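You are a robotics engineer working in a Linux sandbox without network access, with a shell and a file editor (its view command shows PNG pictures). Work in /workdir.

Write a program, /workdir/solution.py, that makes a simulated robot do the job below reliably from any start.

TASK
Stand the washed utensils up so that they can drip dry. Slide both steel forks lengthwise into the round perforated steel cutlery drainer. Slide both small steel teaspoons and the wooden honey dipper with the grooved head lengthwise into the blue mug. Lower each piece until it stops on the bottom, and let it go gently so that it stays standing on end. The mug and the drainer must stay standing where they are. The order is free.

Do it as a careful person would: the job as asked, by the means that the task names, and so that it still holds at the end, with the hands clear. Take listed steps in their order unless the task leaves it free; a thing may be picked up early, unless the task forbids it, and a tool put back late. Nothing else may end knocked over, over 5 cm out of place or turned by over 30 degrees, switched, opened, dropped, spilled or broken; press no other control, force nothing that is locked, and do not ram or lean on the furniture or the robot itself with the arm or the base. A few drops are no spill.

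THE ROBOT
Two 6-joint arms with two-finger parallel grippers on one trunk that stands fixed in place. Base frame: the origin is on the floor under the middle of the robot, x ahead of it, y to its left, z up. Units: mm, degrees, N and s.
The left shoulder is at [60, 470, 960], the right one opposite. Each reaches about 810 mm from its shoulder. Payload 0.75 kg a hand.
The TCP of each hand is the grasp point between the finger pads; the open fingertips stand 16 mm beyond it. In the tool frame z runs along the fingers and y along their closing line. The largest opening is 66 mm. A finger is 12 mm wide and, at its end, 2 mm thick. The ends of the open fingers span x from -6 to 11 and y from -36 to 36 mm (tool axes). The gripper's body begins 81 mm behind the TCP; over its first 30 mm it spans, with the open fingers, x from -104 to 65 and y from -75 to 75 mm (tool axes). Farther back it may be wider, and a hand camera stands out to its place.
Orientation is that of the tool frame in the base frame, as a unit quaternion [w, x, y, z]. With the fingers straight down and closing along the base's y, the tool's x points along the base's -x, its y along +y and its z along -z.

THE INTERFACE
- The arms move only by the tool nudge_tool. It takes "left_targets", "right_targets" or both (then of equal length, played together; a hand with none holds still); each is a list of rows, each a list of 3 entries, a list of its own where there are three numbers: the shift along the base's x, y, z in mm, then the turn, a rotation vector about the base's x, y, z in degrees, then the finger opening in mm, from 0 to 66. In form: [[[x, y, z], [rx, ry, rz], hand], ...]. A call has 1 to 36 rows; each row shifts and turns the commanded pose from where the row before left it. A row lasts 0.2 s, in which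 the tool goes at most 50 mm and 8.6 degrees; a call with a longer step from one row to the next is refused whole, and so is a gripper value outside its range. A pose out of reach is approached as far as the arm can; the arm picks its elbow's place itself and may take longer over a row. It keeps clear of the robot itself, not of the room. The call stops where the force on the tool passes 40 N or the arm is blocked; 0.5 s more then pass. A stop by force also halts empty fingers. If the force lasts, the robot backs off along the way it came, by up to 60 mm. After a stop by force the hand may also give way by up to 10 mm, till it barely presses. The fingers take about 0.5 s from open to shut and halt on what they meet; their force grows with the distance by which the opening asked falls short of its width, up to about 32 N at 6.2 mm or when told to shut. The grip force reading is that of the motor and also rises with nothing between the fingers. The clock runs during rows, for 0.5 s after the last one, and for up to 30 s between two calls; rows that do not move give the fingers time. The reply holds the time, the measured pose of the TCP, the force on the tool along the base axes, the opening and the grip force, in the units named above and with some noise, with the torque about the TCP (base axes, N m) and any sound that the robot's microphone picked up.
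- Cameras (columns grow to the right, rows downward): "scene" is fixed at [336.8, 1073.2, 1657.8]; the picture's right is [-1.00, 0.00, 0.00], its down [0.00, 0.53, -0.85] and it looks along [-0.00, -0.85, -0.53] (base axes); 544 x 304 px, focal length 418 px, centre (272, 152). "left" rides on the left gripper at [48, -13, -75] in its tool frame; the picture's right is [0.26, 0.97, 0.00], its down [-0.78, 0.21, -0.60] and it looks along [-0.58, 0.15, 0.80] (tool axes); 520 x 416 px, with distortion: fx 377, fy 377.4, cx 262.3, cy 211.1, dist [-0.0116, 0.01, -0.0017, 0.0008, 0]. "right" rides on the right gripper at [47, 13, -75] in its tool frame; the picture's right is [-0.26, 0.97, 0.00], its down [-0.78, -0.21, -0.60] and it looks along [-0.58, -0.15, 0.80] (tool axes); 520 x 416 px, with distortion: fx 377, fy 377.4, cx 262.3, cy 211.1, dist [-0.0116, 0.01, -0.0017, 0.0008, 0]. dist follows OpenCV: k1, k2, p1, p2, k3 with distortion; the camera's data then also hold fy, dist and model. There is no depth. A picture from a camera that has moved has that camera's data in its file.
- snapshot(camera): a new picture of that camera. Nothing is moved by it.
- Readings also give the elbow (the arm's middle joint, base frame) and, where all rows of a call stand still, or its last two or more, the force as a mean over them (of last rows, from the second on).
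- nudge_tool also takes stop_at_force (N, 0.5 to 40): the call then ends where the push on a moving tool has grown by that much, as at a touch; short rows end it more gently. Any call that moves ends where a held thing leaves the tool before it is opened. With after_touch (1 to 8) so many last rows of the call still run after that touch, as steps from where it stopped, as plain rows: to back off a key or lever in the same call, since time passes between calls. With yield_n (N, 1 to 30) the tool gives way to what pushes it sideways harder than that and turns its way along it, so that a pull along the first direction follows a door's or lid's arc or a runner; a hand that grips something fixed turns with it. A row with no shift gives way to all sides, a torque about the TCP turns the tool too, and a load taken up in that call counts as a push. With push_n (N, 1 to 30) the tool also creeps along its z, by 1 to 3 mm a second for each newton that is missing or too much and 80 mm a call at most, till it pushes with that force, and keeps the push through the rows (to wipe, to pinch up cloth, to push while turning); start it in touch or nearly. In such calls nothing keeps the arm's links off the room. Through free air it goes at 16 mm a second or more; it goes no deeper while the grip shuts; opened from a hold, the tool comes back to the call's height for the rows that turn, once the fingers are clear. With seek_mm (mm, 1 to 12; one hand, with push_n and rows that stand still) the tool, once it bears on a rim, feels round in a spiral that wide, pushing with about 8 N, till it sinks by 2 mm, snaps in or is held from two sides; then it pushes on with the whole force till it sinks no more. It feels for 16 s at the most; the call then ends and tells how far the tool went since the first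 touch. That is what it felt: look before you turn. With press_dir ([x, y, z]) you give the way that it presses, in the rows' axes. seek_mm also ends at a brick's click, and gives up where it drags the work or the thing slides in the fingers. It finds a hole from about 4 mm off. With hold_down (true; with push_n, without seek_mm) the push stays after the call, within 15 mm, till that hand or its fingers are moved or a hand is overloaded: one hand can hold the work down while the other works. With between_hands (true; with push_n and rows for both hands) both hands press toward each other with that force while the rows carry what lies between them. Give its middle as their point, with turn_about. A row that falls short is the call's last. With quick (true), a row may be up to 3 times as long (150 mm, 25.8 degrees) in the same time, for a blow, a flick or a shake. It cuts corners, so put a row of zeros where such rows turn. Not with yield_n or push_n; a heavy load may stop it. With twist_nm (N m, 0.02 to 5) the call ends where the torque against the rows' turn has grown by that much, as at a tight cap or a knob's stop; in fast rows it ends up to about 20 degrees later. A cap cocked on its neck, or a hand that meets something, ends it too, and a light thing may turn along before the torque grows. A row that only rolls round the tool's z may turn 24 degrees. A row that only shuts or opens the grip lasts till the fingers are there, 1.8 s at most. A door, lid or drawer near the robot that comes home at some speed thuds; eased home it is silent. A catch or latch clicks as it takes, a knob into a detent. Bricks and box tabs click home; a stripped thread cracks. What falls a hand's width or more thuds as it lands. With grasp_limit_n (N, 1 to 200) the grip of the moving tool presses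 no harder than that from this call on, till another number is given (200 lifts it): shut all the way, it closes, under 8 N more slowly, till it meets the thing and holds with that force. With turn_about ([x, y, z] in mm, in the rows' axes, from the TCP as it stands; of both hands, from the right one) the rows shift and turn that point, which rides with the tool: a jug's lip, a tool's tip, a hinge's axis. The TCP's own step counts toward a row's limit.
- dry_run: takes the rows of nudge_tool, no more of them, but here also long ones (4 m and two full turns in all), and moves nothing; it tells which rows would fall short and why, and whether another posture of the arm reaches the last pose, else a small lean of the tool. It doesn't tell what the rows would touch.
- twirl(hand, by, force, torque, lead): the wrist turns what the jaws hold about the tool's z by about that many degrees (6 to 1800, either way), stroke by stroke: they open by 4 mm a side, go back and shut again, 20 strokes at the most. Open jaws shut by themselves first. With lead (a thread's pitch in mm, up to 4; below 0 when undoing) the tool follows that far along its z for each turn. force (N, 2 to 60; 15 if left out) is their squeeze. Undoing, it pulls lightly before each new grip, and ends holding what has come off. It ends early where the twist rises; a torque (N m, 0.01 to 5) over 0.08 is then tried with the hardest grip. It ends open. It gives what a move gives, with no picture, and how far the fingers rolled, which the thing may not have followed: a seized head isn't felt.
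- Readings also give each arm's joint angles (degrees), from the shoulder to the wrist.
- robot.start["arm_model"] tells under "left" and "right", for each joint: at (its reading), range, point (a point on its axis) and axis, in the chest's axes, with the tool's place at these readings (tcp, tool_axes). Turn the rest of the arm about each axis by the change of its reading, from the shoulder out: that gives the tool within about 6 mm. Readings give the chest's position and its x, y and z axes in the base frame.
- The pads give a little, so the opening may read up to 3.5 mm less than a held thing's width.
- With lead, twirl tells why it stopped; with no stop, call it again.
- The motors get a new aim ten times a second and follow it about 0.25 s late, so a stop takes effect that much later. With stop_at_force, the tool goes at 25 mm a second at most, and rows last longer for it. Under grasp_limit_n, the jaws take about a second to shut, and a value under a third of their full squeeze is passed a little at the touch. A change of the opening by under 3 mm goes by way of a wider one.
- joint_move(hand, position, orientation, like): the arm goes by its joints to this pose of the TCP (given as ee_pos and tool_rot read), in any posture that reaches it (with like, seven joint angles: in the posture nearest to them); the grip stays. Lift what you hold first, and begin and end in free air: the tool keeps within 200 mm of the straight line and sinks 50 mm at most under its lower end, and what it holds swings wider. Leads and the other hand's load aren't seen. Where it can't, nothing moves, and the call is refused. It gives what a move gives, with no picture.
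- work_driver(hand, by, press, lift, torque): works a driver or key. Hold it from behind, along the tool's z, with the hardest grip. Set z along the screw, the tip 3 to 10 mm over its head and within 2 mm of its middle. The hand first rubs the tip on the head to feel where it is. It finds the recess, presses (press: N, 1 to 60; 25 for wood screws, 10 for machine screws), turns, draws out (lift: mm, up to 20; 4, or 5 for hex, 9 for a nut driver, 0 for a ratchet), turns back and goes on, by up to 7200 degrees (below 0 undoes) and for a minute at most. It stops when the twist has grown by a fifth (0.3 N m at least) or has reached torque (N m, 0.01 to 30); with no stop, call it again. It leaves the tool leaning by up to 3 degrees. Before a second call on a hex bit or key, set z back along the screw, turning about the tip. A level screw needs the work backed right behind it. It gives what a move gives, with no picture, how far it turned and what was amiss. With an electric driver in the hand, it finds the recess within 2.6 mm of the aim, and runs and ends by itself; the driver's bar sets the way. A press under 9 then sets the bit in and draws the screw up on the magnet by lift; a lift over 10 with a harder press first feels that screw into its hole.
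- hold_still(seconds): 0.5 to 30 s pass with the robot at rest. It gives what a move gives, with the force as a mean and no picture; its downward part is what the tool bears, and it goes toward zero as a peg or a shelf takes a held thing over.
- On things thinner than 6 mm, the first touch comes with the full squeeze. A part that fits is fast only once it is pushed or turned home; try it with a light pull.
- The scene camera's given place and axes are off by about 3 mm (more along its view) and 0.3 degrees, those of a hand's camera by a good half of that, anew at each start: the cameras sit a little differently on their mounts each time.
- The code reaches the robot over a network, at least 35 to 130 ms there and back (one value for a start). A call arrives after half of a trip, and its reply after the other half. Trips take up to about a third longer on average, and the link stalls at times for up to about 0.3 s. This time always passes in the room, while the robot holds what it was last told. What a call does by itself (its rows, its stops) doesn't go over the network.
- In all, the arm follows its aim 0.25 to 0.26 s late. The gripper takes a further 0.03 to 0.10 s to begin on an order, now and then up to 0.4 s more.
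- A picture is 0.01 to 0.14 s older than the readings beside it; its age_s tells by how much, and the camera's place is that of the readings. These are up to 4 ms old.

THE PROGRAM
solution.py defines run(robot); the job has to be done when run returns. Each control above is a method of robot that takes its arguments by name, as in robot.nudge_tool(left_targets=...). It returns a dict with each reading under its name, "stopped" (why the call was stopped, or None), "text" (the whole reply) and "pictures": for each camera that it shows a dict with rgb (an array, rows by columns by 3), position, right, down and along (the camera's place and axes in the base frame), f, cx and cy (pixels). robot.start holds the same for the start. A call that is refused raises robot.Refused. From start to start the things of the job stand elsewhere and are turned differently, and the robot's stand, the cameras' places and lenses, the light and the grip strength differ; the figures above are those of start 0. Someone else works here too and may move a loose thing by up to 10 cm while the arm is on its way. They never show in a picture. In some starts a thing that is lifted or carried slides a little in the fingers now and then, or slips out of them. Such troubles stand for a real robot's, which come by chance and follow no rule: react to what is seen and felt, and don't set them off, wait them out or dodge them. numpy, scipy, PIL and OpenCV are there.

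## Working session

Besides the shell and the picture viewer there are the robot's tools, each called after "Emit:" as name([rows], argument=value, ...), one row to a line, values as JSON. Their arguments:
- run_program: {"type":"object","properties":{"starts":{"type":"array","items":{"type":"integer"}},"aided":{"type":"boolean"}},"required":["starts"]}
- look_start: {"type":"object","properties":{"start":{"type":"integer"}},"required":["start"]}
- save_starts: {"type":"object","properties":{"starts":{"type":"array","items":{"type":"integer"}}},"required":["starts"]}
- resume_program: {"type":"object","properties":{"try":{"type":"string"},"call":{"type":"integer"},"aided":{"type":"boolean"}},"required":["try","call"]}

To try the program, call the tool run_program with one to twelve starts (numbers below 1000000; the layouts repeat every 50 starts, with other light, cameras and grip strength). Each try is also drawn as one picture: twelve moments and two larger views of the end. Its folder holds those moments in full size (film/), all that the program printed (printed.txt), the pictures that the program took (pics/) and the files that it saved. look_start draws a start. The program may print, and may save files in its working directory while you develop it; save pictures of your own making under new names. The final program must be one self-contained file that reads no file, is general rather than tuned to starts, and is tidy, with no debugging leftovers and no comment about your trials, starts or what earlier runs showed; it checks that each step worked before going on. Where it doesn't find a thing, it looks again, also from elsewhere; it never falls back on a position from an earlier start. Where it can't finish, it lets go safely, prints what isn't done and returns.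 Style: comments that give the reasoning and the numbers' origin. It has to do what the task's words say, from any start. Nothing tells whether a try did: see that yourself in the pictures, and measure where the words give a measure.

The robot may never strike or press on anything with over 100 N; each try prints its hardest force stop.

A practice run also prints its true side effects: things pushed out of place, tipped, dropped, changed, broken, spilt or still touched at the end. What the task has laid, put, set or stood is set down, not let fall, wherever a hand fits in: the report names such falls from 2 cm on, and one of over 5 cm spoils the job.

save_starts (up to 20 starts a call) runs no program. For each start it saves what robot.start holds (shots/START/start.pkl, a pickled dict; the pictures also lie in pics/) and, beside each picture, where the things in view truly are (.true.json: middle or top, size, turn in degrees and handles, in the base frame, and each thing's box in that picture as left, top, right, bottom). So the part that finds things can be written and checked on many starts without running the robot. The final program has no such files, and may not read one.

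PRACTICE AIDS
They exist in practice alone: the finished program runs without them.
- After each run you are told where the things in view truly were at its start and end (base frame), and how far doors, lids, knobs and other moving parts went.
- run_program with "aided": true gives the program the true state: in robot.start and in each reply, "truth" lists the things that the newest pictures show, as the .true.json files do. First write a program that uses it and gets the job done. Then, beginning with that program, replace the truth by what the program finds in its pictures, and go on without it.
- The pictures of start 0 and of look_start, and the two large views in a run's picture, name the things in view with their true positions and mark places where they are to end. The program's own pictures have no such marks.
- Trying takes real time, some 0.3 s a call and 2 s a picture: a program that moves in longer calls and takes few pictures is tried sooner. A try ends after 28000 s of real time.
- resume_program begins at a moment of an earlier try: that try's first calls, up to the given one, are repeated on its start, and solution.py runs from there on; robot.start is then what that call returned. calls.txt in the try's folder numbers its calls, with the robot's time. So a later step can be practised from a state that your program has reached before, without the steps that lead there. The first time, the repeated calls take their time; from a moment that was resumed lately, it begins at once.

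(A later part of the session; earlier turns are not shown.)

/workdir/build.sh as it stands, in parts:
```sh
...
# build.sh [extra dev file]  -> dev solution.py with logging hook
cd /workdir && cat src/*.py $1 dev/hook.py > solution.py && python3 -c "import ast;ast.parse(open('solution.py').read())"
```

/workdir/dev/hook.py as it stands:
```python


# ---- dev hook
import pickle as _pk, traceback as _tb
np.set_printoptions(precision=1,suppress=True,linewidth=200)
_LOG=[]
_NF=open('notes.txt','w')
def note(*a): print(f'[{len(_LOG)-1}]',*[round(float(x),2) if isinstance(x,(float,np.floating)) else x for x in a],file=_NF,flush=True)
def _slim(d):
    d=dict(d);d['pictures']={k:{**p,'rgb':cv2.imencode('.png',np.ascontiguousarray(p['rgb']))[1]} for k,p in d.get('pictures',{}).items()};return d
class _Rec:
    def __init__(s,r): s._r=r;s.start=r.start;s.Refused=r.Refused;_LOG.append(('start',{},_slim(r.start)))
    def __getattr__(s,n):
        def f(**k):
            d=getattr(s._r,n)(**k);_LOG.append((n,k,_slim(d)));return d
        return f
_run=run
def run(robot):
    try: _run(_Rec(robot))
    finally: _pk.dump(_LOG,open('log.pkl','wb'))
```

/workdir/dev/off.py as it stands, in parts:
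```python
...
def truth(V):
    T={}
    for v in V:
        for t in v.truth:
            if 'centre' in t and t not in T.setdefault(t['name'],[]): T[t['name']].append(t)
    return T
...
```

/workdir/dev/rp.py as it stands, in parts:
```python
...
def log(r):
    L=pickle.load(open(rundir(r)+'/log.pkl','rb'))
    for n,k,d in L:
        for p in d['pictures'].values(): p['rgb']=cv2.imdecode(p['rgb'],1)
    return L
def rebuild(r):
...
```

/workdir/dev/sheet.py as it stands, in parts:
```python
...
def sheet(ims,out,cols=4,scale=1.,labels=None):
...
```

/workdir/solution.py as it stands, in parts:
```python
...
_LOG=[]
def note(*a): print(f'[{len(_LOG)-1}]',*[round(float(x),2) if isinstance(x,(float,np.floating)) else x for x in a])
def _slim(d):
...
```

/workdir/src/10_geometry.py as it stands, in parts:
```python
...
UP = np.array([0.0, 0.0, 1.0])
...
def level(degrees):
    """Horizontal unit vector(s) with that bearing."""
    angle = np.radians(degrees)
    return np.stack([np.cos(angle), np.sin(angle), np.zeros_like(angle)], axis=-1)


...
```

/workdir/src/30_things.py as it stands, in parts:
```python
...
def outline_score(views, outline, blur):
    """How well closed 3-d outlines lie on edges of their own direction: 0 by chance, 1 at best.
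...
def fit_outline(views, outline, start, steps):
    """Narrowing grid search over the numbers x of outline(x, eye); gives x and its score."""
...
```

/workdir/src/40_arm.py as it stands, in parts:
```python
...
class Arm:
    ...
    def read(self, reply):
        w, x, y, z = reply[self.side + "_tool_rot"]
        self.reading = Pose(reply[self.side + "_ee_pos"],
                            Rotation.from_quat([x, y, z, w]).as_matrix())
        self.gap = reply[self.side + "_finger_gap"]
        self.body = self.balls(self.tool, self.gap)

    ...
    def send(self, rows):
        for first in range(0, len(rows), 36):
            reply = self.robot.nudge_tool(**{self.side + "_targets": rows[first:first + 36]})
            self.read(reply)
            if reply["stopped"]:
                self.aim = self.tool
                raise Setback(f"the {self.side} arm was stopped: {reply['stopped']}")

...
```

Emit:
run_program(starts=[0,1,2,3], aided=true)

```text
start 0: the program ran to its end; ended at 364 s after 258 calls; force stops 0; side effects: none; picture: runs/012_start0/film.png
truly, at the start (base frame, mm): fork middle [345.0, -230.0, 911.0], turned -90.0 degrees; fork middle [402.0, -210.0, 911.0], turned 83.0 degrees; teaspoon middle [312.0, 252.0, 907.0], turned 90.0 degrees; mug top [334.0, 21.0, 907.0], turned -85.0 degrees; small spoon middle [409.0, 284.0, 902.0], turned 0.0 degrees; honey dipper middle [469.0, -178.0, 909.0], turned 0.0 degrees; mug middle [336.0, 3.0, 947.0], turned -85.0 degrees; black plate middle [519.0, 71.0, 1168.0], turned -80.0 degrees; drinking glass middle [555.0, -3.0, 1034.0], turned -89.0 degrees; drinking glass middle [591.0, 163.0, 1034.0], turned -10.0 degrees; deep bowl middle [620.0, 88.0, 1158.0], turned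 -77.0 degrees; drinking glass middle [623.0, 9.0, 1034.0], turned -69.0 degrees; cutlery drainer middle [610.0, -129.0, 967.0], turned -72.0 degrees; bamboo dish rack middle [651.0, 94.0, 1021.0], turned -80.0 degrees; drinking glass middle [692.0, 22.0, 1034.0], turned -51.0 degrees; dish cloth middle [617.0, -264.0, 910.0], its own corners [[516.0, -220.0, 903.0], [524.0, -317.0, 912.0], [714.0, -280.0, 919.0], [712.0, -234.0, 903.0]], 39% lying open
truly, at the end (base frame, mm): teaspoon middle [345.0, 200.0, 907.0], turned 82.0 degrees; mug top [334.0, 21.0, 907.0], turned -85.0 degrees; small spoon middle [334.0, 11.0, 962.0], turned 0.0 degrees; honey dipper middle [363.0, 19.0, 985.0], turned -100.0 degrees; mug middle [336.0, 3.0, 947.0], turned -85.0 degrees; black plate middle [519.0, 71.0, 1168.0], turned -80.0 degrees; drinking glass middle [555.0, -3.0, 1034.0], turned -89.0 degrees; deep bowl middle [620.0, 88.0, 1158.0], turned -77.0 degrees; drinking glass middle [591.0, 163.0, 1034.0], turned -10.0 degrees; cutlery drainer middle [610.0, -129.0, 967.0], turned -72.0 degrees; bamboo dish rack middle [651.0, 94.0, 1021.0], turned -80.0 degrees; dish cloth middle [617.0, -264.0, 910.0], its own corners [[516.0, -220.0, 903.0], [524.0, -317.0, 912.0], [714.0, -280.0, 919.0], [712.0, -234.0, 903.0]], 39% lying open
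truly, parts that move: tap spout turns from -15 (shut) to 50 (open) degrees: 0 at the start, 0 to 0 on the way, 0 at the end; pan cupboard door turns from 0 (shut) to 92 (open) degrees: 0 at the start, 0 to 0 on the way, 0 at the end
im drainer [ 613.  -124.5 1036. ] [0.44, 0.0, 0.2]
[56] rim moved [ 0.   0.5 -0.5] gap 10.6
[69] sink [11.4  9.1  6.7  4.6  1.8  0.1  0.1  0.1] [-1.5 -0.2  0.1]
[79] rim drainer [ 612.3 -124.6 1033. ] [0.56, 0.0, 0.17]
[79] ===== fork [ 404.8 -207.2  907.3]
[79] grasp fork 20 0 0 85.85
[81] refit 0.36 [1.  0.6 0. ]
[83] refit 0.41 [0.  0.2 0. ]
[90] sink [11.   8.3  6.5  4.1  1.2  1.2  1.2] [ 0.8 -1.1  1.2]
[92] gap 10.6 held [19.2 -0.8 17.2] [-175.8   -0.2   -3.5]
[94] lifted 10.6
[95] stance 0 -30 10 [ -6.2 -27.3   0. ] 7.84 25.77 16.21 28.85
[97] rim drainer [ 612.3 -124.6 1037.8] [0.39, 0.0, 0.17]
[97] rim moved [0. 0. 0.] gap 10.6
[109] sink [10.9 10.3  8.   5.5  4.1  4.   4. ] [-1.2 -2.1  4. ]
[117] rim drainer [ 613. -125. 1037.] [0.55, 0.2, 0.0]
[117] ===== honey dipper [ 470.9 -175.6  910.7]
[117] grasp honey dipper 22 0 0 21.37
[120] refit 0.44 [-0.9 -2.1  0. ]
[122] refit 0.45 [0.2 1.5 0. ]
[131] sink [14.1  6.9  6.   5.9  3.4  2.6 -0.1 -0.5 -0.5] [-0.9  0.5 -0.5]
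[133] gap 6.6 held [21.4  0.7 15.7] [-136.5    1.7    1.2]
[135] lifted 6.6
[136] stance 0 0 10 [10.  0.  0.] 6.95 463.88 22.58 34.84
[139] rim mug [337.4  22.3 995.8] [0.5, 0.18, 0.15]
[139] rim moved [ 1.1 -0.4 -0.2] gap 6.6
[151] sink [11.7  8.9  7.1  4.2  1.7  1.6  1.6] [-0.3 -0.6  1.6]
[163] rim mug [336.1  22.3 998.4] [0.56, 0.16, 0.13]
[165] ===== deep teaspoon [310.8 254.6 904.9]
[165] grasp deep teaspoon 14 0 0 68.41
[167] refit 0.11 [-1.9 -0.8  0. ]
[169] refit 0.09 [-6.9 -3.7  0. ]
[176] sink [11.   8.7  6.2  4.2  3.   2.9  2.9] [0.5 1.2 2.9]
[178] gap 0.0 held [15.3 -0.4 19. ] [-124.7    0.    10.6]
[180] lifted 0.0
[181] stance 0 -60 10 [-14.8  -6.1   0. ] 7.3 9.88 19.51 37.55
[184] rim mug [337.6  21.8 994.5] [0.48, 0.2, 0.21]
[184] rim moved [ 1.5 -0.4 -3.9] gap 0.0
[201] sink, no touch [ 12.1   9.7   7.7   5.1   2.8  -0.3  -2.5  -4.7  -6.9  -9.8 -12.5 -15. ]
[212] rim mug [337.   22.9 995.6] [0.53, 0.11, 0.12]
[212] ===== flat teaspoon [406.9 287.6 900.2]
[212] grasp flat teaspoon 14 0 0 23.37
[215] refit 0.42 [1.5 3.8 0. ]
[217] refit 0.48 [0.  1.2 0. ]
[223] sink [10.8  8.1  5.1  3.4  3.1  3. ] [-1.  -1.1  3. ]
[225] gap 8.4 held [12.9 -1.1 19.3] [-127.    -1.9   12.5]
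[227] lifted 8.4
[228] stance -75 -60 10 [-9.1 20.   0. ] 6.36 8.65 22.92 16.25
[230] rim mug [335.5  20.3 995.4] [0.39, 0.0, 0.12]
[230] rim moved [0. 0. 0.] gap 8.4
[246] sink [12.4 10.2  6.8  4.3  2.  -0.1 -2.2 -5.4 -6.2 -6.3 -6.3] [ 2.7  1.2 -6.3]
[258] rim mug [335.9  22.9 996.2] [0.49, 0.09, 0.1]

start 1: the program ran to its end; ended at 383 s after 259 calls; force stops 0; side effects: none; picture: runs/012_start1/film.png
truly, at the start (base frame, mm): fork middle [345.0, -280.0, 911.0], turned -90.0 degrees; fork middle [405.0, -280.0, 911.0], turned -90.0 degrees; teaspoon middle [328.0, 158.0, 907.0], turned -74.0 degrees; small spoon middle [409.0, 234.0, 902.0], turned 0.0 degrees; honey dipper middle [469.0, -228.0, 909.0], turned 0.0 degrees; mug middle [350.0, -25.0, 947.0], turned 90.0 degrees; black plate middle [519.0, 21.0, 1168.0], turned -80.0 degrees; drinking glass middle [555.0, -53.0, 1034.0], turned -89.0 degrees; drinking glass middle [591.0, 113.0, 1034.0], turned -10.0 degrees; deep bowl middle [620.0, 38.0, 1158.0], turned -77.0 degrees; drinking glass middle [623.0, -41.0, 1034.0], turned -69.0 degrees; bamboo dish rack middle [651.0, 44.0, 1021.0], turned -80.0 degrees; cutlery drainer middle [610.0, -179.0, 967.0], turned -72.0 degrees; flowered plate middle [667.0, 47.0, 1183.0], turned -77.0 degrees; grey-rimmed plate middle [695.0, 56.0, 1158.0], turned -78.0 degrees; dish cloth middle [617.0, -314.0, 910.0], its own corners [[516.0, -270.0, 903.0], [524.0, -368.0, 912.0], [714.0, -330.0, 919.0], [712.0, -284.0, 903.0]], 39% lying open
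truly, at the end (base frame, mm): fork middle [612.0, -168.0, 983.0], turned -64.0 degrees; fork middle [626.0, -204.0, 989.0], turned -174.0 degrees; teaspoon middle [366.0, -53.0, 969.0], turned 168.0 degrees; mug top [350.0, -43.0, 907.0], turned 90.0 degrees; small spoon middle [348.0, -54.0, 962.0], turned 0.0 degrees; honey dipper middle [379.0, -43.0, 985.0], turned -99.0 degrees; mug middle [350.0, -25.0, 947.0], turned 90.0 degrees; black plate middle [519.0, 21.0, 1168.0], turned -80.0 degrees; drinking glass middle [555.0, -53.0, 1034.0], turned -89.0 degrees; drinking glass middle [591.0, 113.0, 1034.0], turned -10.0 degrees; deep bowl middle [620.0, 38.0, 1158.0], turned -77.0 degrees; bamboo dish rack middle [651.0, 44.0, 1021.0], turned -80.0 degrees; flowered plate middle [667.0, 47.0, 1183.0], turned -77.0 degrees; cutlery drainer middle [611.0, -179.0, 967.0], turned -72.0 degrees; grey-rimmed plate middle [695.0, 56.0, 1158.0], turned -78.0 degrees; nylon fork middle [699.0, -164.0, 998.0], turned -21.0 degrees
truly, parts that move: tap spout turns from -15 (shut) to 50 (open) degrees: 0 at the start, 0 to 0 on the way, 0 at the end
21 21.77
[56] rim drainer [ 611.8 -175.2 1033.5] [0.38, 0.0, 0.19]
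[56] rim moved [0. 0. 0.] gap 10.5
[71] sink [16.4 15.  11.2  9.6  7.5  5.1  2.4 -0.3 -0.4 -0.6] [-2.7  0.7 -0.6]
[81] rim drainer [ 610.8 -176.4 1031.4] [0.54, 0.2, 0.0]
[81] ===== fork [ 405.6 -280.   906. ]
[81] grasp fork 20 0 0 60.2
[83] refit 0.42 [ 0.2 -2.   0. ]
[85] refit 0.49 [0.4 0.  0. ]
[92] sink [11.4  8.7  6.8  4.4  3.   3.   3. ] [-0.2 -0.5  3. ]
[94] gap 10.5 held [20.8  2.1 19.3] [-174.     2.1   -2.6]
[96] lifted 10.5
[97] stance -15 -30 10 [-12.1 -25.2   0. ] 7.29 17.6 16.21 42.25
[100] rim drainer [ 613.3 -176.1 1035. ] [0.4, 0.18, 0.18]
[100] rim moved [0. 0. 0.] gap 10.5
[112] sink [11.9  9.3  7.   4.7  3.3  3.3  3.2] [ 0.6 -1.7  3.2]
[123] rim drainer [ 611.2 -177.4 1032.8] [0.49, 0.0, 0.19]
[123] ===== honey dipper [ 469.  -226.4  909.3]
[123] grasp honey dipper 22 0 0 22.19
[125] refit 0.41 [-0.6 -1.6  0. ]
[127] refit 0.44 [-0.1 -0.2  0. ]
[134] sink [10.9  8.2  5.7  3.1  1.3  1.2  1.1] [ 0.6 -1.6  1.1]
[136] gap 6.7 held [23.4 -0.3 17.3] [-134.4    0.3    2.4]
[138] lifted 6.7
[139] stance 0 0 10 [10.  0.  0.] 6.95 463.88 22.58 46.21
[142] rim mug [353.2 -42.3 995.5] [0.47, 0.0, 0.0]
[142] rim moved [ 2.9  2.3 -3.6] gap 6.7
[155] sink [11.4  9.1  6.6  4.1  1.5  0.3  0.2  0.1] [0.6 0.  0.1]
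[167] rim mug [351.2 -42.7 999. ] [0.51, 0.16, 0.11]
[169] ===== deep teaspoon [328.  154.  906.3]
[169] grasp deep teaspoon 14 0 0 67.33
[171] refit 0.33 [2.2 1.6 0. ]
[173] refit 0.34 [-0.1 -2.1  0. ]
[181] sink [11.5  7.6  6.1  3.8  0.6  0.5  0.5  0.4] [-0.6 -1.2  0.4]
[183] gap 8.0 held [14.9  4.3 16.7] [-125.1    4.3    8.5]
[185] lifted 8.0
[186] stance -30 -60 10 [-16.   0.   0.] 6.17 9.6 19.37 37.12
[188] rim mug [355.4 -46.7 989.6] [0.5, 0.0, 0.18]
[188] rim moved [ 4.2 -4.  -9.4] gap 8.0
[201] sink [13.5 10.5  8.2  6.   3.6  1.3  0.5  0.4] [-0.8  0.7  0.4]
[213] rim mug [352.7 -46.4 990.5] [0.51, 0.12, 0.1]
[213] ===== flat teaspoon [407.6 231.8 899.3]
[213] grasp flat teaspoon 14 0 0 25.12
[216] refit 0.42 [2.9 3.4 0. ]
[218] refit 0.44 [0.4 0.8 0. ]
[225] sink [11.4  8.9  6.5  4.2  2.3  2.3  2.2] [-0.7 -0.5  2.2]
[227] gap 8.4 held [12.7 -2.8 18.1] [-127.3   -2.3   12.7]
[229] lifted 8.4
[230] stance -90 -60 10 [-3.1 21.8  0. ] 6.67 8.31 13.64 31.24
[232] rim mug [353.1 -50.6 992. ] [0.43, 0.17, 0.15]
[232] rim moved [ 0.4 -4.2  1.5] gap 8.4
[246] sink [12.5  8.9  6.6  4.3  2.3 -0.3 -1.2 -1.2 -1.3] [-0.7  2.2 -1.3]
[259] rim mug [353.1 -45.8 989.9] [0.46, 0.0, 0.1]

start 2: the program ran to its end; ended at 386 s after 253 calls; force stops 0; side effects: none; picture: runs/012_start2/film.png
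truly, at the start (base frame, mm): fork middle [395.0, -230.0, 911.0], turned -90.0 degrees; fork middle [449.0, -172.0, 911.0], turned -81.0 degrees; teaspoon middle [389.0, 245.0, 907.0], turned -101.0 degrees; small spoon middle [459.0, 284.0, 902.0], turned 0.0 degrees; honey dipper middle [519.0, -178.0, 909.0], turned 0.0 degrees; mug middle [425.0, -5.0, 947.0], turned 168.0 degrees; black plate middle [569.0, 71.0, 1168.0], turned -80.0 degrees; drinking glass middle [605.0, -3.0, 1034.0], turned -89.0 degrees; drinking glass middle [641.0, 163.0, 1034.0], turned -10.0 degrees; deep bowl middle [670.0, 88.0, 1158.0], turned -77.0 degrees; drinking glass middle [673.0, 9.0, 1034.0], turned -69.0 degrees; cutlery drainer middle [660.0, -129.0, 967.0], turned -72.0 degrees; bamboo dish rack middle [701.0, 94.0, 1021.0], turned -80.0 degrees; flowered plate middle [717.0, 97.0, 1183.0], turned -77.0 degrees
truly, at the end (base frame, mm): fork middle [674.0, -140.0, 985.0], turned -169.0 degrees; fork middle [669.0, -139.0, 984.0], turned 170.0 degrees; teaspoon middle [457.0, -20.0, 969.0], turned -170.0 degrees; mug top [442.0, -11.0, 907.0], turned 166.0 degrees; small spoon middle [418.0, -17.0, 975.0], turned 65.0 degrees; honey dipper middle [424.0, -2.0, 975.0], turned -20.0 degrees; black plate middle [569.0, 71.0, 1168.0], turned -80.0 degrees; mug middle [424.0, -6.0, 947.0], turned 166.0 degrees; drinking glass middle [605.0, -3.0, 1034.0], turned -89.0 degrees; drinking glass middle [673.0, 9.0, 1034.0], turned -69.0 degrees; deep bowl middle [670.0, 88.0, 1158.0], turned -77.0 degrees; bamboo dish rack middle [701.0, 94.0, 1021.0], turned -80.0 degrees; cutlery drainer middle [661.0, -129.0, 967.0], turned -72.0 degrees; flowered plate middle [717.0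, 97.0, 1183.0], turned -77.0 degrees; drinking glass middle [742.0, 22.0, 1034.0], turned -51.0 degrees; grey-rimmed plate middle [745.0, 106.0, 1158.0], turned -78.0 degrees
6.72 499.07 17.58 27.05
[58] rim drainer [ 651.9 -123.2 1039.7] [0.46, 0.25, 0.0]
[58] rim moved [-1.9 -1.7 -3.4] gap 10.7
[71] sink [12.3  9.8  7.1  4.5  2.2  0.  -0.4 -0.5] [-0.8 -2.7 -0.5]
[80] rim drainer [ 653.1 -123.2 1036.7] [0.54, 0.18, 0.18]
[80] ===== fork [ 442.5 -167.1  910.2]
[80] grasp fork 30 -5 8 14.83
[82] refit 0.42 [ 0.4 -0.6  0. ]
[84] refit 0.46 [ 0.2 -0.4  0. ]
[91] sink [11.7  8.6  5.   2.6  2.5  2.3  2.4] [-1.6 -1.   2.4]
[93] gap 9.6 held [30.2  2.5 20.8] [-162.3    4.2  -16. ]
[95] lifted 9.6
[96] stance 0 -60 10 [-38.  -12.4   0. ] 8.51 7.69 10.02 30.04
[99] rim drainer [ 653.2 -123.6 1039.5] [0.41, 0.23, 0.14]
[99] rim moved [0. 0. 0.] gap 9.6
[109] sink [11.5  8.9  6.6  5.8  5.7] [-2.4  0.4  5.7]
[118] rim drainer [ 653.3 -123.3 1037.1] [0.5, 0.19, 0.15]
[118] ===== honey dipper [ 512.6 -171.   912.5]
[118] grasp honey dipper 22 0 8 31.22
[120] refit 0.46 [-0.9 -2.5  0. ]
[122] refit 0.47 [0.5 1.6 0. ]
[129] sink [11.2  8.8  2.5  0.7  0.7  0.7  0.8] [-2.1 -0.3  0.8]
[131] gap 6.5 held [22.7  1.7 16.9] [-135.2    4.3    2.8]
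[133] lifted 6.5
[134] stance 75 0 10 [3.1 9.5 0. ] 6.96 484.04 22.58 20.4
[136] rim mug [ 435.5   -3.4 1004.1] [0.47, 0.13, 0.15]
[136] rim moved [-0.6 -5.   8.2] gap 6.5
[150] sink [12.2  9.3  7.1  3.4  0.9 -1.4 -2.5 -2.5 -2.7] [-3.6 -2.4 -2.7]
[163] rim mug [434.3  -3.8 997.8] [0.53, 0.0, 0.11]
[165] ===== deep teaspoon [379.9 251.9 901. ]
[165] grasp deep teaspoon 14 0 0 79.1
[167] refit 0.36 [ 0.  -2.2  0. ]
[169] refit 0.37 [0. 0. 0.]
[176] sink [11.5  8.3  6.6  3.2  1.6  1.5  1.4] [ 0.7 -0.4  1.4]
[178] gap 8.1 held [13.9  1.7 17.4] [-126.1    1.6    7.4]
[180] lifted 8.1
[181] stance 0 -60 18 [-22.   0.   0.] 5.98 4.59 15.52 26.41
[183] rim mug [444.    1.2 982.9] [0.4, 0.14, 0.0]
[183] rim moved [0. 0. 0.] gap 8.1
[200] sink, no touch [ 11.    9.3   8.3   6.3   5.3   4.    1.1  -3.5  -6.4 -11.5 -14.9 -16.5]
[211] rim mug [440.8  -1.2 986.3] [0.5, 0.12, 0.1]
[211] ===== flat teaspoon [447.5 293.  896. ]
[211] grasp flat teaspoon 14 0 0 21.52
[214] refit 0.4 [2.2 1.1 0. ]
[216] refit 0.44 [ 0.5 -0.1  0. ]
[223] sink [10.8  7.2  4.4  1.5  0.3  0.3  0.3] [-1.5 -1.   0.3]
[225] gap 8.3 held [12.4 -3.4 16.3] [-127.6   -3.    10.7]
[227] lifted 8.3
[228] stance -30 -60 10 [-21.1   6.2   0. ] 5.45 -1.52 12.62 25.48
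[231] rim mug [444.   -0.8 982.9] [0.49, 0.0, 0.17]
[231] rim moved [ 3.2  0.5 -3.5] gap 8.3
[241] sink [12.1  8.7  7.1  6.9  6.7] [0.2 1.8 6.7]
[253] rim mug [439.3  -1.1 987.6] [0.5, 0.0, 0.0]

start 3: the program ran to its end; ended at 376 s after 255 calls; force stops 0; side effects: none; picture: runs/012_start3/film.png
truly, at the start (base frame, mm): fork middle [289.0, -219.0, 911.0], turned -104.0 degrees; cutlery drainer top [560.0, -128.0, 903.0], turned -90.0 degrees; fork middle [360.0, -253.0, 912.0], turned 96.0 degrees; teaspoon middle [283.0, 245.0, 907.0], turned 75.0 degrees; mug top [285.0, 87.0, 907.0], turned 7.0 degrees; small spoon middle [359.0, 284.0, 902.0], turned 0.0 degrees; honey dipper middle [419.0, -178.0, 909.0], turned 0.0 degrees; mug middle [303.0, 89.0, 947.0], turned 7.0 degrees; black plate middle [469.0, 71.0, 1168.0], turned -80.0 degrees; drinking glass middle [505.0, -3.0, 1034.0], turned -89.0 degrees; drinking glass middle [541.0, 163.0, 1034.0], turned -10.0 degrees; cutlery drainer middle [560.0, -129.0, 967.0], turned -72.0 degrees; deep bowl middle [570.0, 88.0, 1158.0], turned -77.0 degrees; drinking glass middle [573.0, 9.0, 1034.0], turned -69.0 degrees; dish cloth middle [567.0, -264.0, 910.0], its own corners [[466.0, -220.0, 903.0], [474.0, -317.0, 912.0], [664.0, -280.0, 919.0], [662.0, -234.0, 903.0]], 39% lying open; bamboo dish rack middle [601.0, 94.0, 1021.0], turned -80.0 degrees
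truly, at the end (base frame, mm): fork middle [591.0, -147.0, 994.0], turned -160.0 degrees; teaspoon middle [278.0, 108.0, 969.0], turned -120.0 degrees; mug top [285.0, 87.0, 907.0], turned 7.0 degrees; small spoon middle [300.0, 83.0, 967.0], turned 63.0 degrees; honey dipper middle [310.0, 103.0, 985.0], turned -69.0 degrees; mug middle [303.0, 89.0, 947.0], turned 7.0 degrees; black plate middle [469.0, 71.0, 1168.0], turned -80.0 degrees; drinking glass middle [505.0, -3.0, 1034.0], turned -89.0 degrees; drinking glass middle [541.0, 163.0, 1034.0], turned -10.0 degrees; deep bowl middle [570.0, 88.0, 1158.0], turned -77.0 degrees; bamboo dish rack middle [601.0, 94.0, 1021.0], turned -80.0 degrees; cutlery drainer middle [561.0, -129.0, 967.0], turned -72.0 degrees; tap spout middle [649.0, -606.0, 1189.0], turned to 0.0 degrees (shut -15.0, open 50.0); dish cloth middle [567.0, -264.0, 910.0], its own corners [[466.0, -220.0, 903.0], [474.0, -317.0, 912.0], [664.0, -280.0, 919.0], [662.0, -234.0, 903.0]], 39% lying open; nylon fork middle [650.0, -113.0, 998.0], turned -23.0 degrees; white soup plate middle [516.0, -595.0, 845.0], turned -90.0 degrees
truly, parts that move: tap spout turns from -15 (shut) to 50 (open) degrees: 0 at the start, 0 to 0 on the way, 0 at the end; pan cupboard door turns from 0 (shut) to 92 (open) degrees: 0 at the start, 0 to 0 on the way, 0 at the end
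10 [ 21.9 -17.5   0. ] 6.76 447.89 16.21 30.06
[56] rim drainer [ 554.6 -127.6 1035.5] [0.41, 0.27, 0.22]
[56] rim moved [0. 0. 0.] gap 10.5
[70] sink [ 9.7  8.4  5.5  3.   0.5 -0.9 -2.9 -3.1 -3.2] [-3.6  2.  -3.2]
[82] rim drainer [ 553.6 -129.2 1034.1] [0.54, 0.18, 0.0]
[82] ===== fork [ 353.9 -251.8  908.2]
[82] grasp fork 20 0 0 86.75
[84] refit 0.37 [0.2 1.2 0. ]
[86] refit 0.38 [0.2 0.4 0. ]
[93] sink [11.9  9.   6.1  3.2  2.4  2.2  2.4] [ 1.9 -1.9  2.4]
[95] gap 10.5 held [17.9  0.9 18.6] [-177.1    0.7   -1.5]
[97] lifted 10.5
[98] stance -15 -30 10 [-12.1 -25.2   0. ] 7.29 17.39 16.21 44.54
[100] rim drainer [ 553.9 -128.5 1039. ] [0.37, 0.16, 0.13]
[100] rim moved [0. 0. 0.] gap 10.5
[111] sink [9.7 9.2 6.6 5.1 5.  4.8] [ 0.1 -4.5  4.8]
[124] rim drainer [ 553.6 -129.2 1034.1] [0.53, 0.14, 0.17]
[124] ===== honey dipper [ 412.5 -178.1  910.8]
[124] grasp honey dipper 22 0 0 20.41
[126] refit 0.41 [-0.8 -1.   0. ]
[128] refit 0.45 [-0.2  0.   0. ]
[135] sink [10.2  7.2  4.8  2.1  0.3  0.2  0.1] [-0.  -0.1  0.1]
[137] gap 6.8 held [22.5 -0.5 16.2] [-135.6   -1.1    3.4]
[139] lifted 6.8
[140] stance 30 0 10 [8.1 5.9 0. ] 6.98 469.65 22.63 39.74
[143] rim mug [280.5  88.4 997.1] [0.47, 0.0, 0.12]
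[143] rim moved [ 1.8  4.  -2.9] gap 6.8
[156] sink [12.2  8.8  7.8  5.3  2.4  0.4  0.4  0.4] [-3.3 -1.6  0.4]
[168] rim mug [279.4  88.1 998.6] [0.54, 0.12, 0.1]
[171] ===== deep teaspoon [276.5 244.1 906.4]
[171] grasp deep teaspoon 20 0 -8 16.3
[173] refit 0.32 [2.7 3.4 0. ]
[175] refit 0.34 [-0.2  0.1  0. ]
[181] sink [11.7  9.2  6.7  5.5  5.5  5.4] [-1.5 -0.5  5.4]
[183] gap 1.7 held [19.5  1.1 23.3] [-120.4   -0.2   13.8]
[185] lifted 1.7
[186] stance 15 60 18 [-21.1  -6.2   0. ] 6.45 11.02 15.33 24.21
[189] rim mug [285.1  89.6 989.9] [0.46, 0.16, 0.0]
[189] rim moved [ 5.7  1.5 -8.7] gap 1.7
[201] sink [11.5  9.6  6.3  3.7  2.7  2.4  2. ] [1.1 2.6 2. ]
[213] rim mug [281.2  86.7 995.6] [0.48, 0.21, 0.11]
[213] ===== flat teaspoon [351.5 282.1 902.6]
[213] grasp flat teaspoon 14 0 0 25.12
[216] refit 0.4 [1.6 1.  0. ]
[218] refit 0.43 [ 0.5 -0.   0. ]
[225] sink [11.4  9.3  6.4  3.3  2.   1.9  1.9] [ 0.4 -1.7  1.9]
[227] gap 8.5 held [11.5 -1.2 17.7] [-128.4   -0.8   12. ]
[229] lifted 8.5
[230] stance 15 -60 10 [ -6.1 -14.8   0. ] 4.21 2.4 20.06 22.37
[233] rim mug [285.1  90.6 989.8] [0.43, 0.16, 0.16]
[233] rim moved [ 3.9  4.  -5.9] gap 8.5
[243] sink [11.5  8.6  7.8  7.7  7.6] [-0.6  1.4  7.6]
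[255] rim mug [280.8  86.1 994.7] [0.45, 0.09, 0.0]
```

```bash
cd /workdir && python3 - <<'E'
p='dev/hook.py';s=open(p).read()
s=s.replace("def note(*a): print(f'[{len(_LOG)-1}]',*[round(float(x),2) if isinstance(x,(float,np.floating)) else x for x in a])",
"""_NF=open('notes.txt','w')
def note(*a): print(f'[{len(_LOG)-1}]',*[round(float(x),2) if isinstance(x,(float,np.floating)) else x for x in a],file=_NF,flush=True)""")
open(p,'w').write(s)
E
cd dev && python3 ev.py 012
```

```text
012_start0
   55 85.5 in hand fork [-70.8   0.4   4.8] -> [-79.2  -2.8   6.3] gap 10.6
   57 88.1 in hand fork [-79.2  -2.8   6.3] -> [-77.9  -5.4   6.7] gap 10.6
   61 93.9 in hand fork [-77.9  -5.4   6.7] -> [-83.3 -10.5   4.7] gap 10.6
   67 100.7 in hand fork [-83.3 -10.5   4.7] -> [-84.  -12.5   3.7] gap 10.6
   96 140.8 in hand fork [-77.7  -1.5   6.8] -> [-72.4  -8.7   0.3] gap 10.6
   98 143.4 in hand fork [-72.4  -8.7   0.3] -> [-71.8 -13.5  -3. ] gap 10.6
   102 149.3 in hand fork [-71.8 -13.5  -3. ] -> [-75.8 -17.1  -5. ] gap 10.6
   137 200.1 in hand honey dipper [-52.7   0.5   7. ] -> [-64.   -4.5  -1.9] gap 6.6
   138 202.5 in hand honey dipper [-64.   -4.5  -1.9] -> [-55.  -10.5  -1.2] gap 6.6
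   140 204.9 in hand honey dipper [-55.  -10.5  -1.2] -> [-51.2 -12.6  -3.5] gap 6.6
   144 210.1 in hand honey dipper [-51.2 -12.6  -3.5] -> [-52.9 -14.5  -4.4] gap 6.6
   154 219.8 in hand honey dipper [-52.9 -14.5  -4.4] -> [-51.9 -15.   -1.4] gap 10.8
   166 248.1 MOVED teaspoon 62 [345. 200. 907.] 82.0 13 hands [664, 62]
   229 328.8 in hand small spoon [-51.7   3.3  14. ] -> [-43.7  -2.6   9.5] gap 8.4
   231 331.5 in hand small spoon [-43.7  -2.6   9.5] -> [-42.8  -9.2  12.3] gap 8.4
   234 334.3 in hand small spoon [-42.8  -9.2  12.3] -> [-41.9 -12.1  12.5] gap 8.4
   235 336.7 in hand small spoon [-41.9 -12.1  12.5] -> [-42.1 -15.   12.5] gap 8.4
   249 350.3 in hand small spoon [-42.1 -15.   12.5] -> [-53.5 -24.9  39.5] gap 12.3
012_start1
   55 86.2 in hand fork [-72.4   5.2   6. ] -> [-77.8   2.4   9.7] gap 10.5
   57 88.6 in hand fork [-77.8   2.4   9.7] -> [-80.8  -0.1  11.1] gap 10.5
   61 94.5 in hand fork [-80.8  -0.1  11.1] -> [-83.2  -3.    9.3] gap 10.5
   98 142.4 in hand fork [-72.4   5.    5.2] -> [-72.3  -3.2   1.9] gap 10.5
   101 146.4 in hand fork [-72.3  -3.2   1.9] -> [-70.   -5.8  -0.4] gap 10.5
   105 152.6 in hand fork [-70.   -5.8  -0.4] -> [-70.9  -8.1  -0.7] gap 10.5
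   140 207.6 in hand honey dipper [-52.2   2.3   6.7] -> [-59.7   3.3   3.1] gap 6.7
   141 213.2 in hand honey dipper [-59.7   3.3   3.1] -> [-54.1  -6.1   3. ] gap 6.7
   143 215.6 in hand honey dipper [-54.1  -6.1   3. ] -> [-51.1  -8.7  -0.1] gap 6.7
   149 223.7 in hand honey dipper [-51.1  -8.7  -0.1] -> [-53.1  -9.6   0.8] gap 6.7
   158 231.8 in hand honey dipper [-53.1  -9.6   0.8] -> [-51.3 -10.8   1.5] gap 10.7
   187 283.8 in hand teaspoon [-53.1  -2.2   6.5] -> [-61.8 -11.5   8.1] gap 8.0
   189 286.1 in hand teaspoon [-61.8 -11.5   8.1] -> [-64.  -19.   11.6] gap 8.0
   193 291.6 in hand teaspoon [-64.  -19.   11.6] -> [-62.7 -22.3  11. ] gap 8.0
   204 302.7 in hand teaspoon [-62.7 -22.3  11. ] -> [-71.5 -44.8  37.3] gap 12.0
   231 340.7 in hand small spoon [-53.8   2.2  15.1] -> [-44.4  -6.9   5.4] gap 8.4
   233 342.9 in hand small spoon [-44.4  -6.9   5.4] -> [-43.  -16.4   4.3] gap 8.4
   237 348.2 in hand small spoon [-43.  -16.4   4.3] -> [-43.3 -20.8   3.9] gap 8.4
   249 360.0 in hand small spoon [-43.3 -20.8   3.9] -> [-55.3 -37.6  27.6] gap 12.4
012_start2
   56 89.4 in hand fork [-77.1   2.5   3. ] -> [-72.3   1.5   7.7] gap 10.7
   61 94.5 in hand fork [-72.3   1.5   7.7] -> [-73.8  -0.6   7.5] gap 10.7
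   63 98.8 in hand fork [-73.8  -0.6   7.5] -> [-71.   -3.8   8.9] gap 10.7
   97 154.3 in hand fork [-67.2   0.    0.7] -> [-62.2  -2.    4. ] gap 9.6
   98 156.5 in hand fork [-62.2  -2.    4. ] -> [-63.1   0.8   3.2] gap 9.6
   100 158.7 in hand fork [-63.1   0.8   3.2] -> [-62.8  -3.1   4.1] gap 9.6
   104 164.7 in hand fork [-62.8  -3.1   4.1] -> [-61.1  -5.5   4.3] gap 9.6
   135 210.9 in hand honey dipper [-59.1   1.8   8.2] -> [-60.9  -2.5  12.1] gap 6.5
   139 214.8 in hand honey dipper [-60.9  -2.5  12.1] -> [-60.2  -5.4  13.2] gap 6.5
   142 220.0 in hand honey dipper [-60.2  -5.4  13.2] -> [-57.7  -6.3  13.2] gap 6.5
   153 229.9 in hand honey dipper [-57.7  -6.3  13.2] -> [-57.9  -3.9  19.1] gap 10.4
   182 289.5 in hand teaspoon [-43.4   2.1  14.4] -> [-42.8  -4.9  14. ] gap 8.1
   184 291.3 in hand teaspoon [-42.8  -4.9  14. ] -> [-45.6  -2.5  11.4] gap 8.1
   186 292.7 in hand teaspoon [-45.6  -2.5  11.4] -> [-43.4  -1.9  11.5] gap 8.1
   188 296.2 in hand teaspoon [-43.4  -1.9  11.5] -> [-39.7  -1.2   1.3] gap 8.3
   188 296.2 in hand honey dipper [-39.7  -1.2   1.3] -> [-107.8  -15.2   -7.4] gap 8.3
   188 296.2 MOVED mug 15 [410.  -7. 950.] 167.0 18 hands [475, 135]
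   189 297.9 in hand teaspoon [-107.8  -15.2   -7.4] -> [-37.9  -1.8   0.7] gap 8.3
   189 297.9 in hand honey dipper [-37.9  -1.8   0.7] -> [-78.7 -23.  -30.7] gap 8.3
   189 297.9 MOVED mug 8 [402.  -5. 948.] 167.0 28 hands [476, 102]
   190 298.9 in hand teaspoon [-78.7 -23.  -30.7] -> [-38.1  -1.5   0.6] gap 8.3
   191 299.8 MOVED mug 2 [401.  -7. 949.] 166.0 28 hands [474, 98]
   193 301.7 in hand honey dipper [-38.1  -1.5   0.6] -> [-72.1 -23.  -30.3] gap 8.3
   194 302.6 in hand teaspoon [-72.1 -23.  -30.3] -> [-38.3  -0.8   0.9] gap 8.3
   194 302.6 MOVED mug 2 [401.  -9. 949.] 164.0 29 hands [473, 93]
   195 303.6 in hand honey dipper [-38.3  -0.8   0.9] -> [-66.3 -21.5 -24.4] gap 8.3
   196 304.5 in hand teaspoon [-66.3 -21.5 -24.4] -> [-38.2  -1.    4.8] gap 8.3
   196 304.5 in hand honey dipper [-38.2  -1.    4.8] -> [-60.6 -20.  -21.1] gap 8.3
   196 304.5 MOVED mug 2 [403. -10. 950.] 164.0 26 hands [472, 84]
   197 305.5 in hand teaspoon [-60.6 -20.  -21.1] -> [-39.1  -0.7   5.8] gap 8.3
   197 305.5 in hand honey dipper [-39.1  -0.7   5.8] -> [-58.  -18.4 -19.5] gap 8.3
   198 306.4 in hand teaspoon [-58.  -18.4 -19.5] -> [-39.2  -1.4  11.6] gap 8.3
   198 306.4 in hand honey dipper [-39.2  -1.4  11.6] -> [-48.5 -26.9  14. ] gap 8.3
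   199 307.4 in hand teaspoon [-48.5 -26.9  14. ] -> [-38.6  -1.   11.9] gap 8.3
   199 307.4 in hand honey dipper [-38.6  -1.   11.9] -> [-45.6 -25.   13. ] gap 8.3
   200 308.3 in hand teaspoon [-45.6 -25.   13. ] -> [-39.   -1.1  12.1] gap 8.3
   202 309.7 in hand teaspoon [-39.   -1.1  12.1] -> [-42.4  -9.6  39.2] gap 12.2
   229 352.7 in hand small spoon [-65.3  -4.7  11.3] -> [-58.7  12.5  19.3] gap 8.3
   230 360.1 in hand small spoon [-58.7  12.5  19.3] -> [-48.   -7.3  24.7] gap 8.3
   232 362.2 in hand small spoon [-48.   -7.3  24.7] -> [-52.9  -3.5  25.9] gap 8.3
   234 363.6 in hand small spoon [-52.9  -3.5  25.9] -> [-50.7  -2.3  25.5] gap 8.3
   236 367.3 in hand teaspoon [-50.7  -2.3  25.5] -> [-88.6  -7.9  55.2] gap 8.3
   236 367.3 in hand small spoon [-88.6  -7.9  55.2] -> [-47.6   1.1  30.2] gap 8.3
   236 367.3 in hand honey dipper [-47.6   1.1  30.2] -> [-83.5 -11.8  18.8] gap 8.3
   237 368.8 in hand teaspoon [-83.5 -11.8  18.8] -> [-59.5 -10.8  53.3] gap 8.3
   237 368.8 in hand small spoon [-59.5 -10.8  53.3] -> [-46.5   2.9  28.3] gap 8.3
   244 374.5 in hand small spoon [-46.5   2.9  28.3] -> [-45.2   5.3  25.8] gap 12.2
012_start3
   55 85.3 in hand fork [-76.4   7.2   4.3] -> [-74.    2.9   7.4] gap 10.5
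   59 89.1 in hand fork [-74.    2.9   7.4] -> [-75.9   2.8   8.5] gap 10.5
   61 93.5 in hand fork [-75.9   2.8   8.5] -> [-72.2   1.9   8.6] gap 10.5
   99 142.3 in hand fork [-73.2   5.1   8.2] -> [-74.4   8.5  10.5] gap 10.5
   101 144.9 in hand fork [-74.4   8.5  10.5] -> [-76.4   7.6  10.9] gap 10.5
   105 151.1 in hand fork [-76.4   7.6  10.9] -> [-74.5   6.6  11.5] gap 10.5
   141 206.8 in hand honey dipper [-59.7   4.8   6.2] -> [-50.1   0.1  12.4] gap 6.8
   142 213.1 in hand honey dipper [-50.1   0.1  12.4] -> [-53.1  10.6  11.2] gap 6.8
   159 231.4 in hand honey dipper [-53.1  10.6  11.2] -> [-51.5   9.1  17.6] gap 10.9
   187 282.4 in hand teaspoon [-51.4  -1.2   9.9] -> [-43.4  -1.8  14.5] gap 1.7
   188 284.8 in hand teaspoon [-43.4  -1.8  14.5] -> [-45.2  -3.7  14.9] gap 1.7
   195 293.6 in hand teaspoon [-45.2  -3.7  14.9] -> [-44.1  -1.8  15.8] gap 1.7
   204 301.8 in hand teaspoon [-44.1  -1.8  15.8] -> [-45.6  -3.9  22.5] gap 5.8
   231 344.2 in hand small spoon [-61.3   0.7  13.5] -> [-57.9   6.2  17. ] gap 8.5
   232 348.6 in hand small spoon [-57.9   6.2  17. ] -> [-55.8  -0.5  19.1] gap 8.5
   239 357.7 in hand teaspoon [-55.8  -0.5  19.1] -> [-75.2 -41.3  16.5] gap 8.5
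   239 357.7 in hand small spoon [-75.2 -41.3  16.5] -> [-56.2  -0.9  19.1] gap 8.5
   246 364.4 in hand small spoon [-56.2  -0.9  19.1] -> [-67.  -12.4  30.2] gap 12.2
```

```bash
cd /workdir/dev && python3 - <<'E'
from rp import *
ims=[];lab=[]
for r,I in(('012:0',(56,117,139,258)),('012:1',(123,213,248,259)),('012:2',(118,163,211,253)),('012:3',(186,203,213,255))):
    L=log(r)
    for i in I:
        while L[i][0]!='snapshot': i-=1
        ims.append(list(L[i][2]['pictures'].values())[0]['rgb'][...,::-1]);lab.append(f'{r} {i}')
sheet(ims,'/workdir/v/a.png',4,.72,lab)
E
```

```text
(no output)
```

View /workdir/v/a.png

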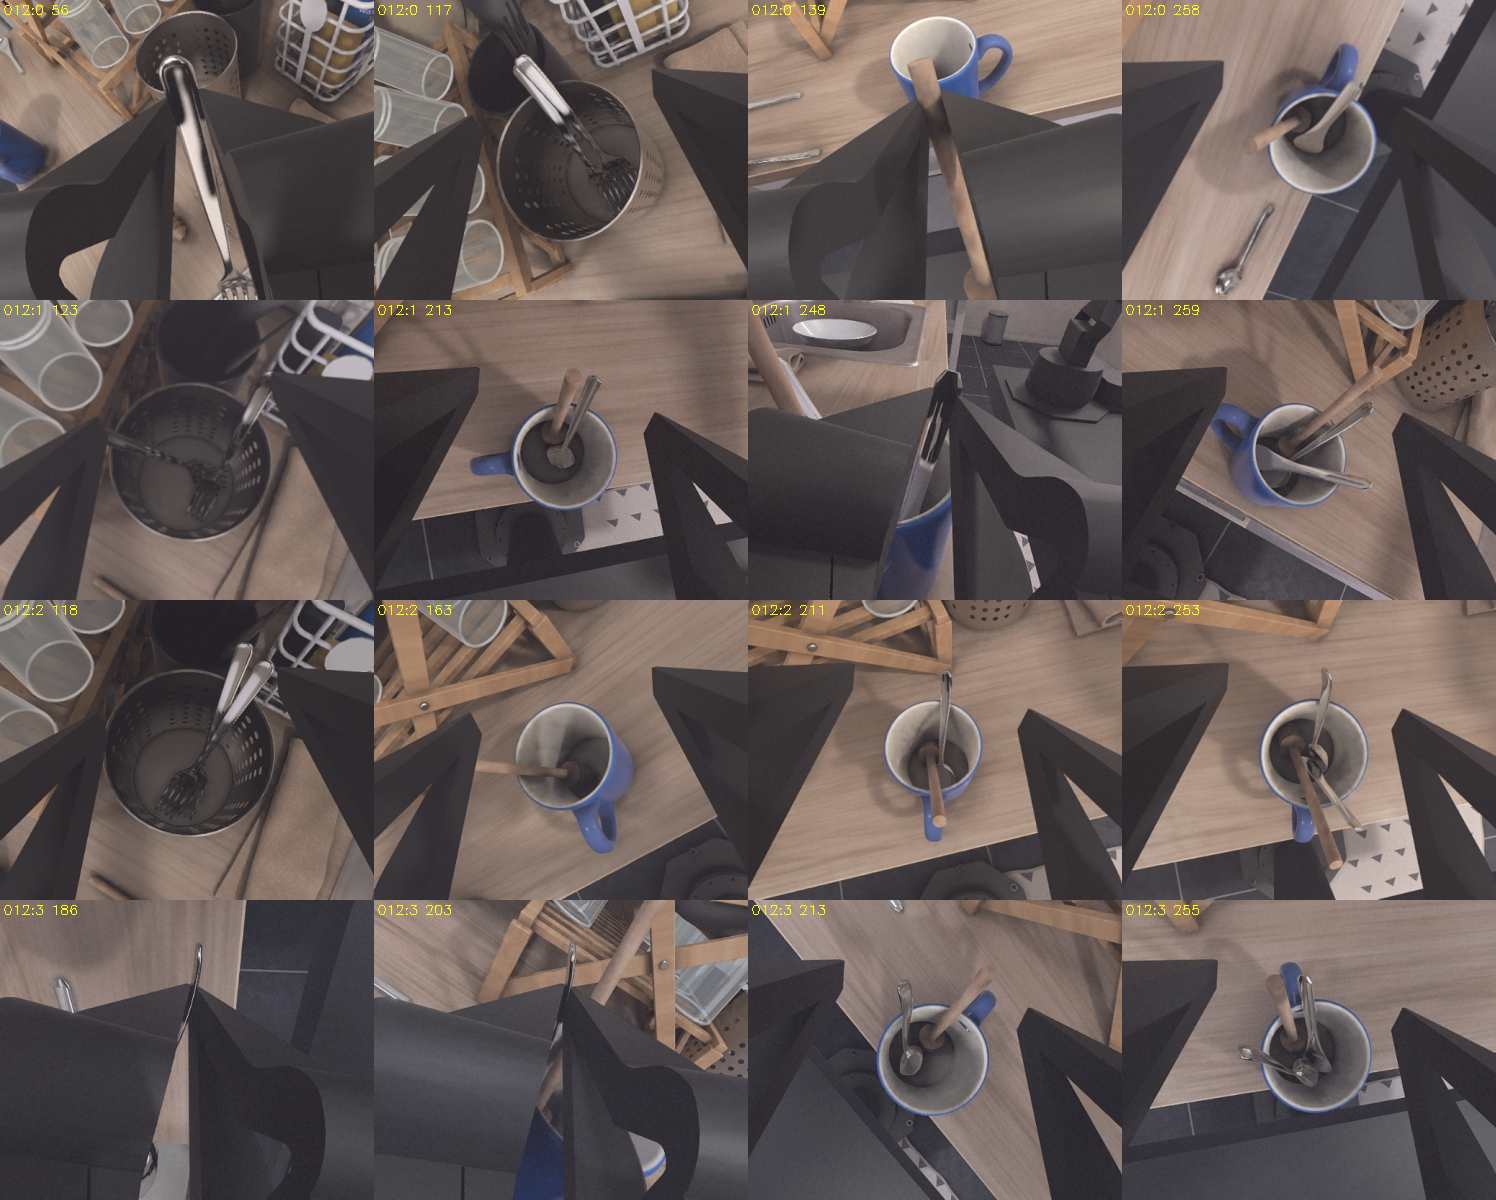

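```bash
cd /workdir/dev && cat > q1.py <<'E'
from rp import *
np.set_printoptions(precision=2)
ang=level(np.arange(0,360,4.))
acc={'mug':[], 'drainer':[]}
for r,items in(('012:0',(('drainer',79,[612.3,-124.6,1033]),('mug',163,[336.1,22.3,998]),('mug',212,[337,22.9,995.6]))),('012:1',(('drainer',81,[610.8,-176.4,1031.4]),('mug',167,[351.2,-42.7,999]),('mug',213,[352.7,-46.4,990.5]))),('012:2',(('drainer',80,[653.1,-123.2,1036.7]),('mug',163,[434.3,-3.8,997.8]),('mug',211,[440.8,-1.2,986.3]))),('012:3',(('drainer',82,[553.6,-129.2,1034.1]),('mug',168,[279.4,88.1,998.6]),('mug',213,[281.2,86.7,995.6])))):
    A,V=rebuild(r);L=log(r)
    for n,i,c in items:
        W=[v for k,v in V.items() if k<=i][-3:]
        x,f=max((fit_outline(W,lambda x,e:x[:,None,:3]+x[:,3,None,None]*ang,[c[0],c[1],c[2]+dz,(39 if n=='mug' else 57)+dr],np.array([1,1,2,.7])) for dz in(0,6) for dr in(0,-2)),key=lambda t:t[1])
        print(r,n,W[0].arm.side,x,round(f,2))
        R=np.arange(20,62,.5);acc[n].append([outline_score(W,lambda e:x[:3]-dz*UP+R[:,None,None]*ang,.7) for dz in(0,88 if n=='mug' else 132)])
    # truth just before each release
    for i in range(60,len(L)):
        n,k,d=L[i]
        if n=='nudge_tool':
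            h=list(k)[0][:-8];g=k[h+'_targets'][0][2]
            if 3<g<16:
                p=[x for x in L[i-3:i] if x[0]=='nudge_tool'][-1][2];u=min((u for u in L[i-1][2]['truth'] if 'centre' in u and u['name'] in('fork','teaspoon','small spoon','honey dipper')),key=lambda u:np.linalg.norm(np.subtract(u['centre'],p[h+'_ee_pos'])))
                print('    rel',i,u['name'],u['centre'],u['foot_top_z'],u['tilt'])
for n in acc:
    a=np.mean(acc[n],0)
    for row in a: print(n,[(float(R[i]),round(float(row[i]),2)) for i in range(1,len(R)-1) if row[i]>=max(row[i-1],row[i+1]) and row[i]>.08])
E
python3 q1.py
```

```text
012:0 drainer right [ 612.25 -124.5  1032.6    57.14] 0.57
012:0 mug right [336.    22.55 998.    39.1 ] 0.57
012:0 mug left [335.85  22.25 995.7   38.09] 0.54
    rel 72 fork [584.0, -98.0, 1001.0] [903.0, 1100.0] 86
    rel 112 fork [617.0, -167.0, 1001.0] [902.0, 1100.0] 86
    rel 154 honey dipper [360.0, 20.0, 985.0] [905.0, 1065.0] 170
    rel 203 honey dipper [363.0, 20.0, 985.0] [905.0, 1065.0] 168
    rel 249 small spoon [319.0, 34.0, 976.0] [904.0, 1047.0] 169
012:1 drainer right [ 610.65 -177.   1032.4    56.65] 0.55
012:1 mug right [350.1  -43.05 999.    37.95] 0.54
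012:1 mug left [352.55 -45.95 992.1   38.44] 0.55
    rel 74 fork [647.0, -186.0, 1001.0] [903.0, 1100.0] 88
    rel 115 fork [612.0, -219.0, 1002.0] [903.0, 1100.0] 88
    rel 158 honey dipper [378.0, -43.0, 985.0] [905.0, 1066.0] 170
    rel 204 teaspoon [333.0, -56.0, 976.0] [905.0, 1047.0] 90
    rel 249 small spoon [334.0, -31.0, 976.0] [904.0, 1047.0] 169
012:2 drainer right [ 653.4  -123.05 1036.     57.14] 0.53
012:2 mug right [434.35  -4.   998.1   39.  ] 0.53
012:2 mug left [439.85  -0.35 987.1   38.02] 0.51
    rel 74 fork [646.0, -167.0, 1002.0] [904.0, 1100.0] 90
    rel 112 fork [627.0, -152.0, 1004.0] [906.0, 1103.0] 91
    rel 153 honey dipper [445.0, 14.0, 985.0] [905.0, 1065.0] 169
    rel 202 teaspoon [423.0, -30.0, 974.0] [903.0, 1045.0] 83
    rel 244 honey dipper [425.0, -2.0, 976.0] [901.0, 1051.0] 148
012:3 drainer right [ 553.35 -129.2  1035.4    56.54] 0.56
012:3 mug right [279.1   86.8  999.4   38.12] 0.55
012:3 mug left [280.05  87.35 997.5   37.98] 0.51
    rel 73 fork [595.0, -135.0, 1001.0] [903.0, 1100.0] 87
    rel 114 fork [561.0, -171.0, 1001.0] [903.0, 1100.0] 87
    rel 159 honey dipper [304.0, 100.0, 985.0] [905.0, 1066.0] 171
    rel 204 teaspoon [275.0, 107.0, 973.0] [904.0, 1042.0] 111
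    rel 246 small spoon [293.0, 68.0, 976.0] [904.0, 1047.0] 170
mug [(38.0, 0.49)]
mug [(34.5, 0.23), (38.5, 0.21)]
drainer [(57.0, 0.52)]
drainer [(56.5, 0.32)]
```

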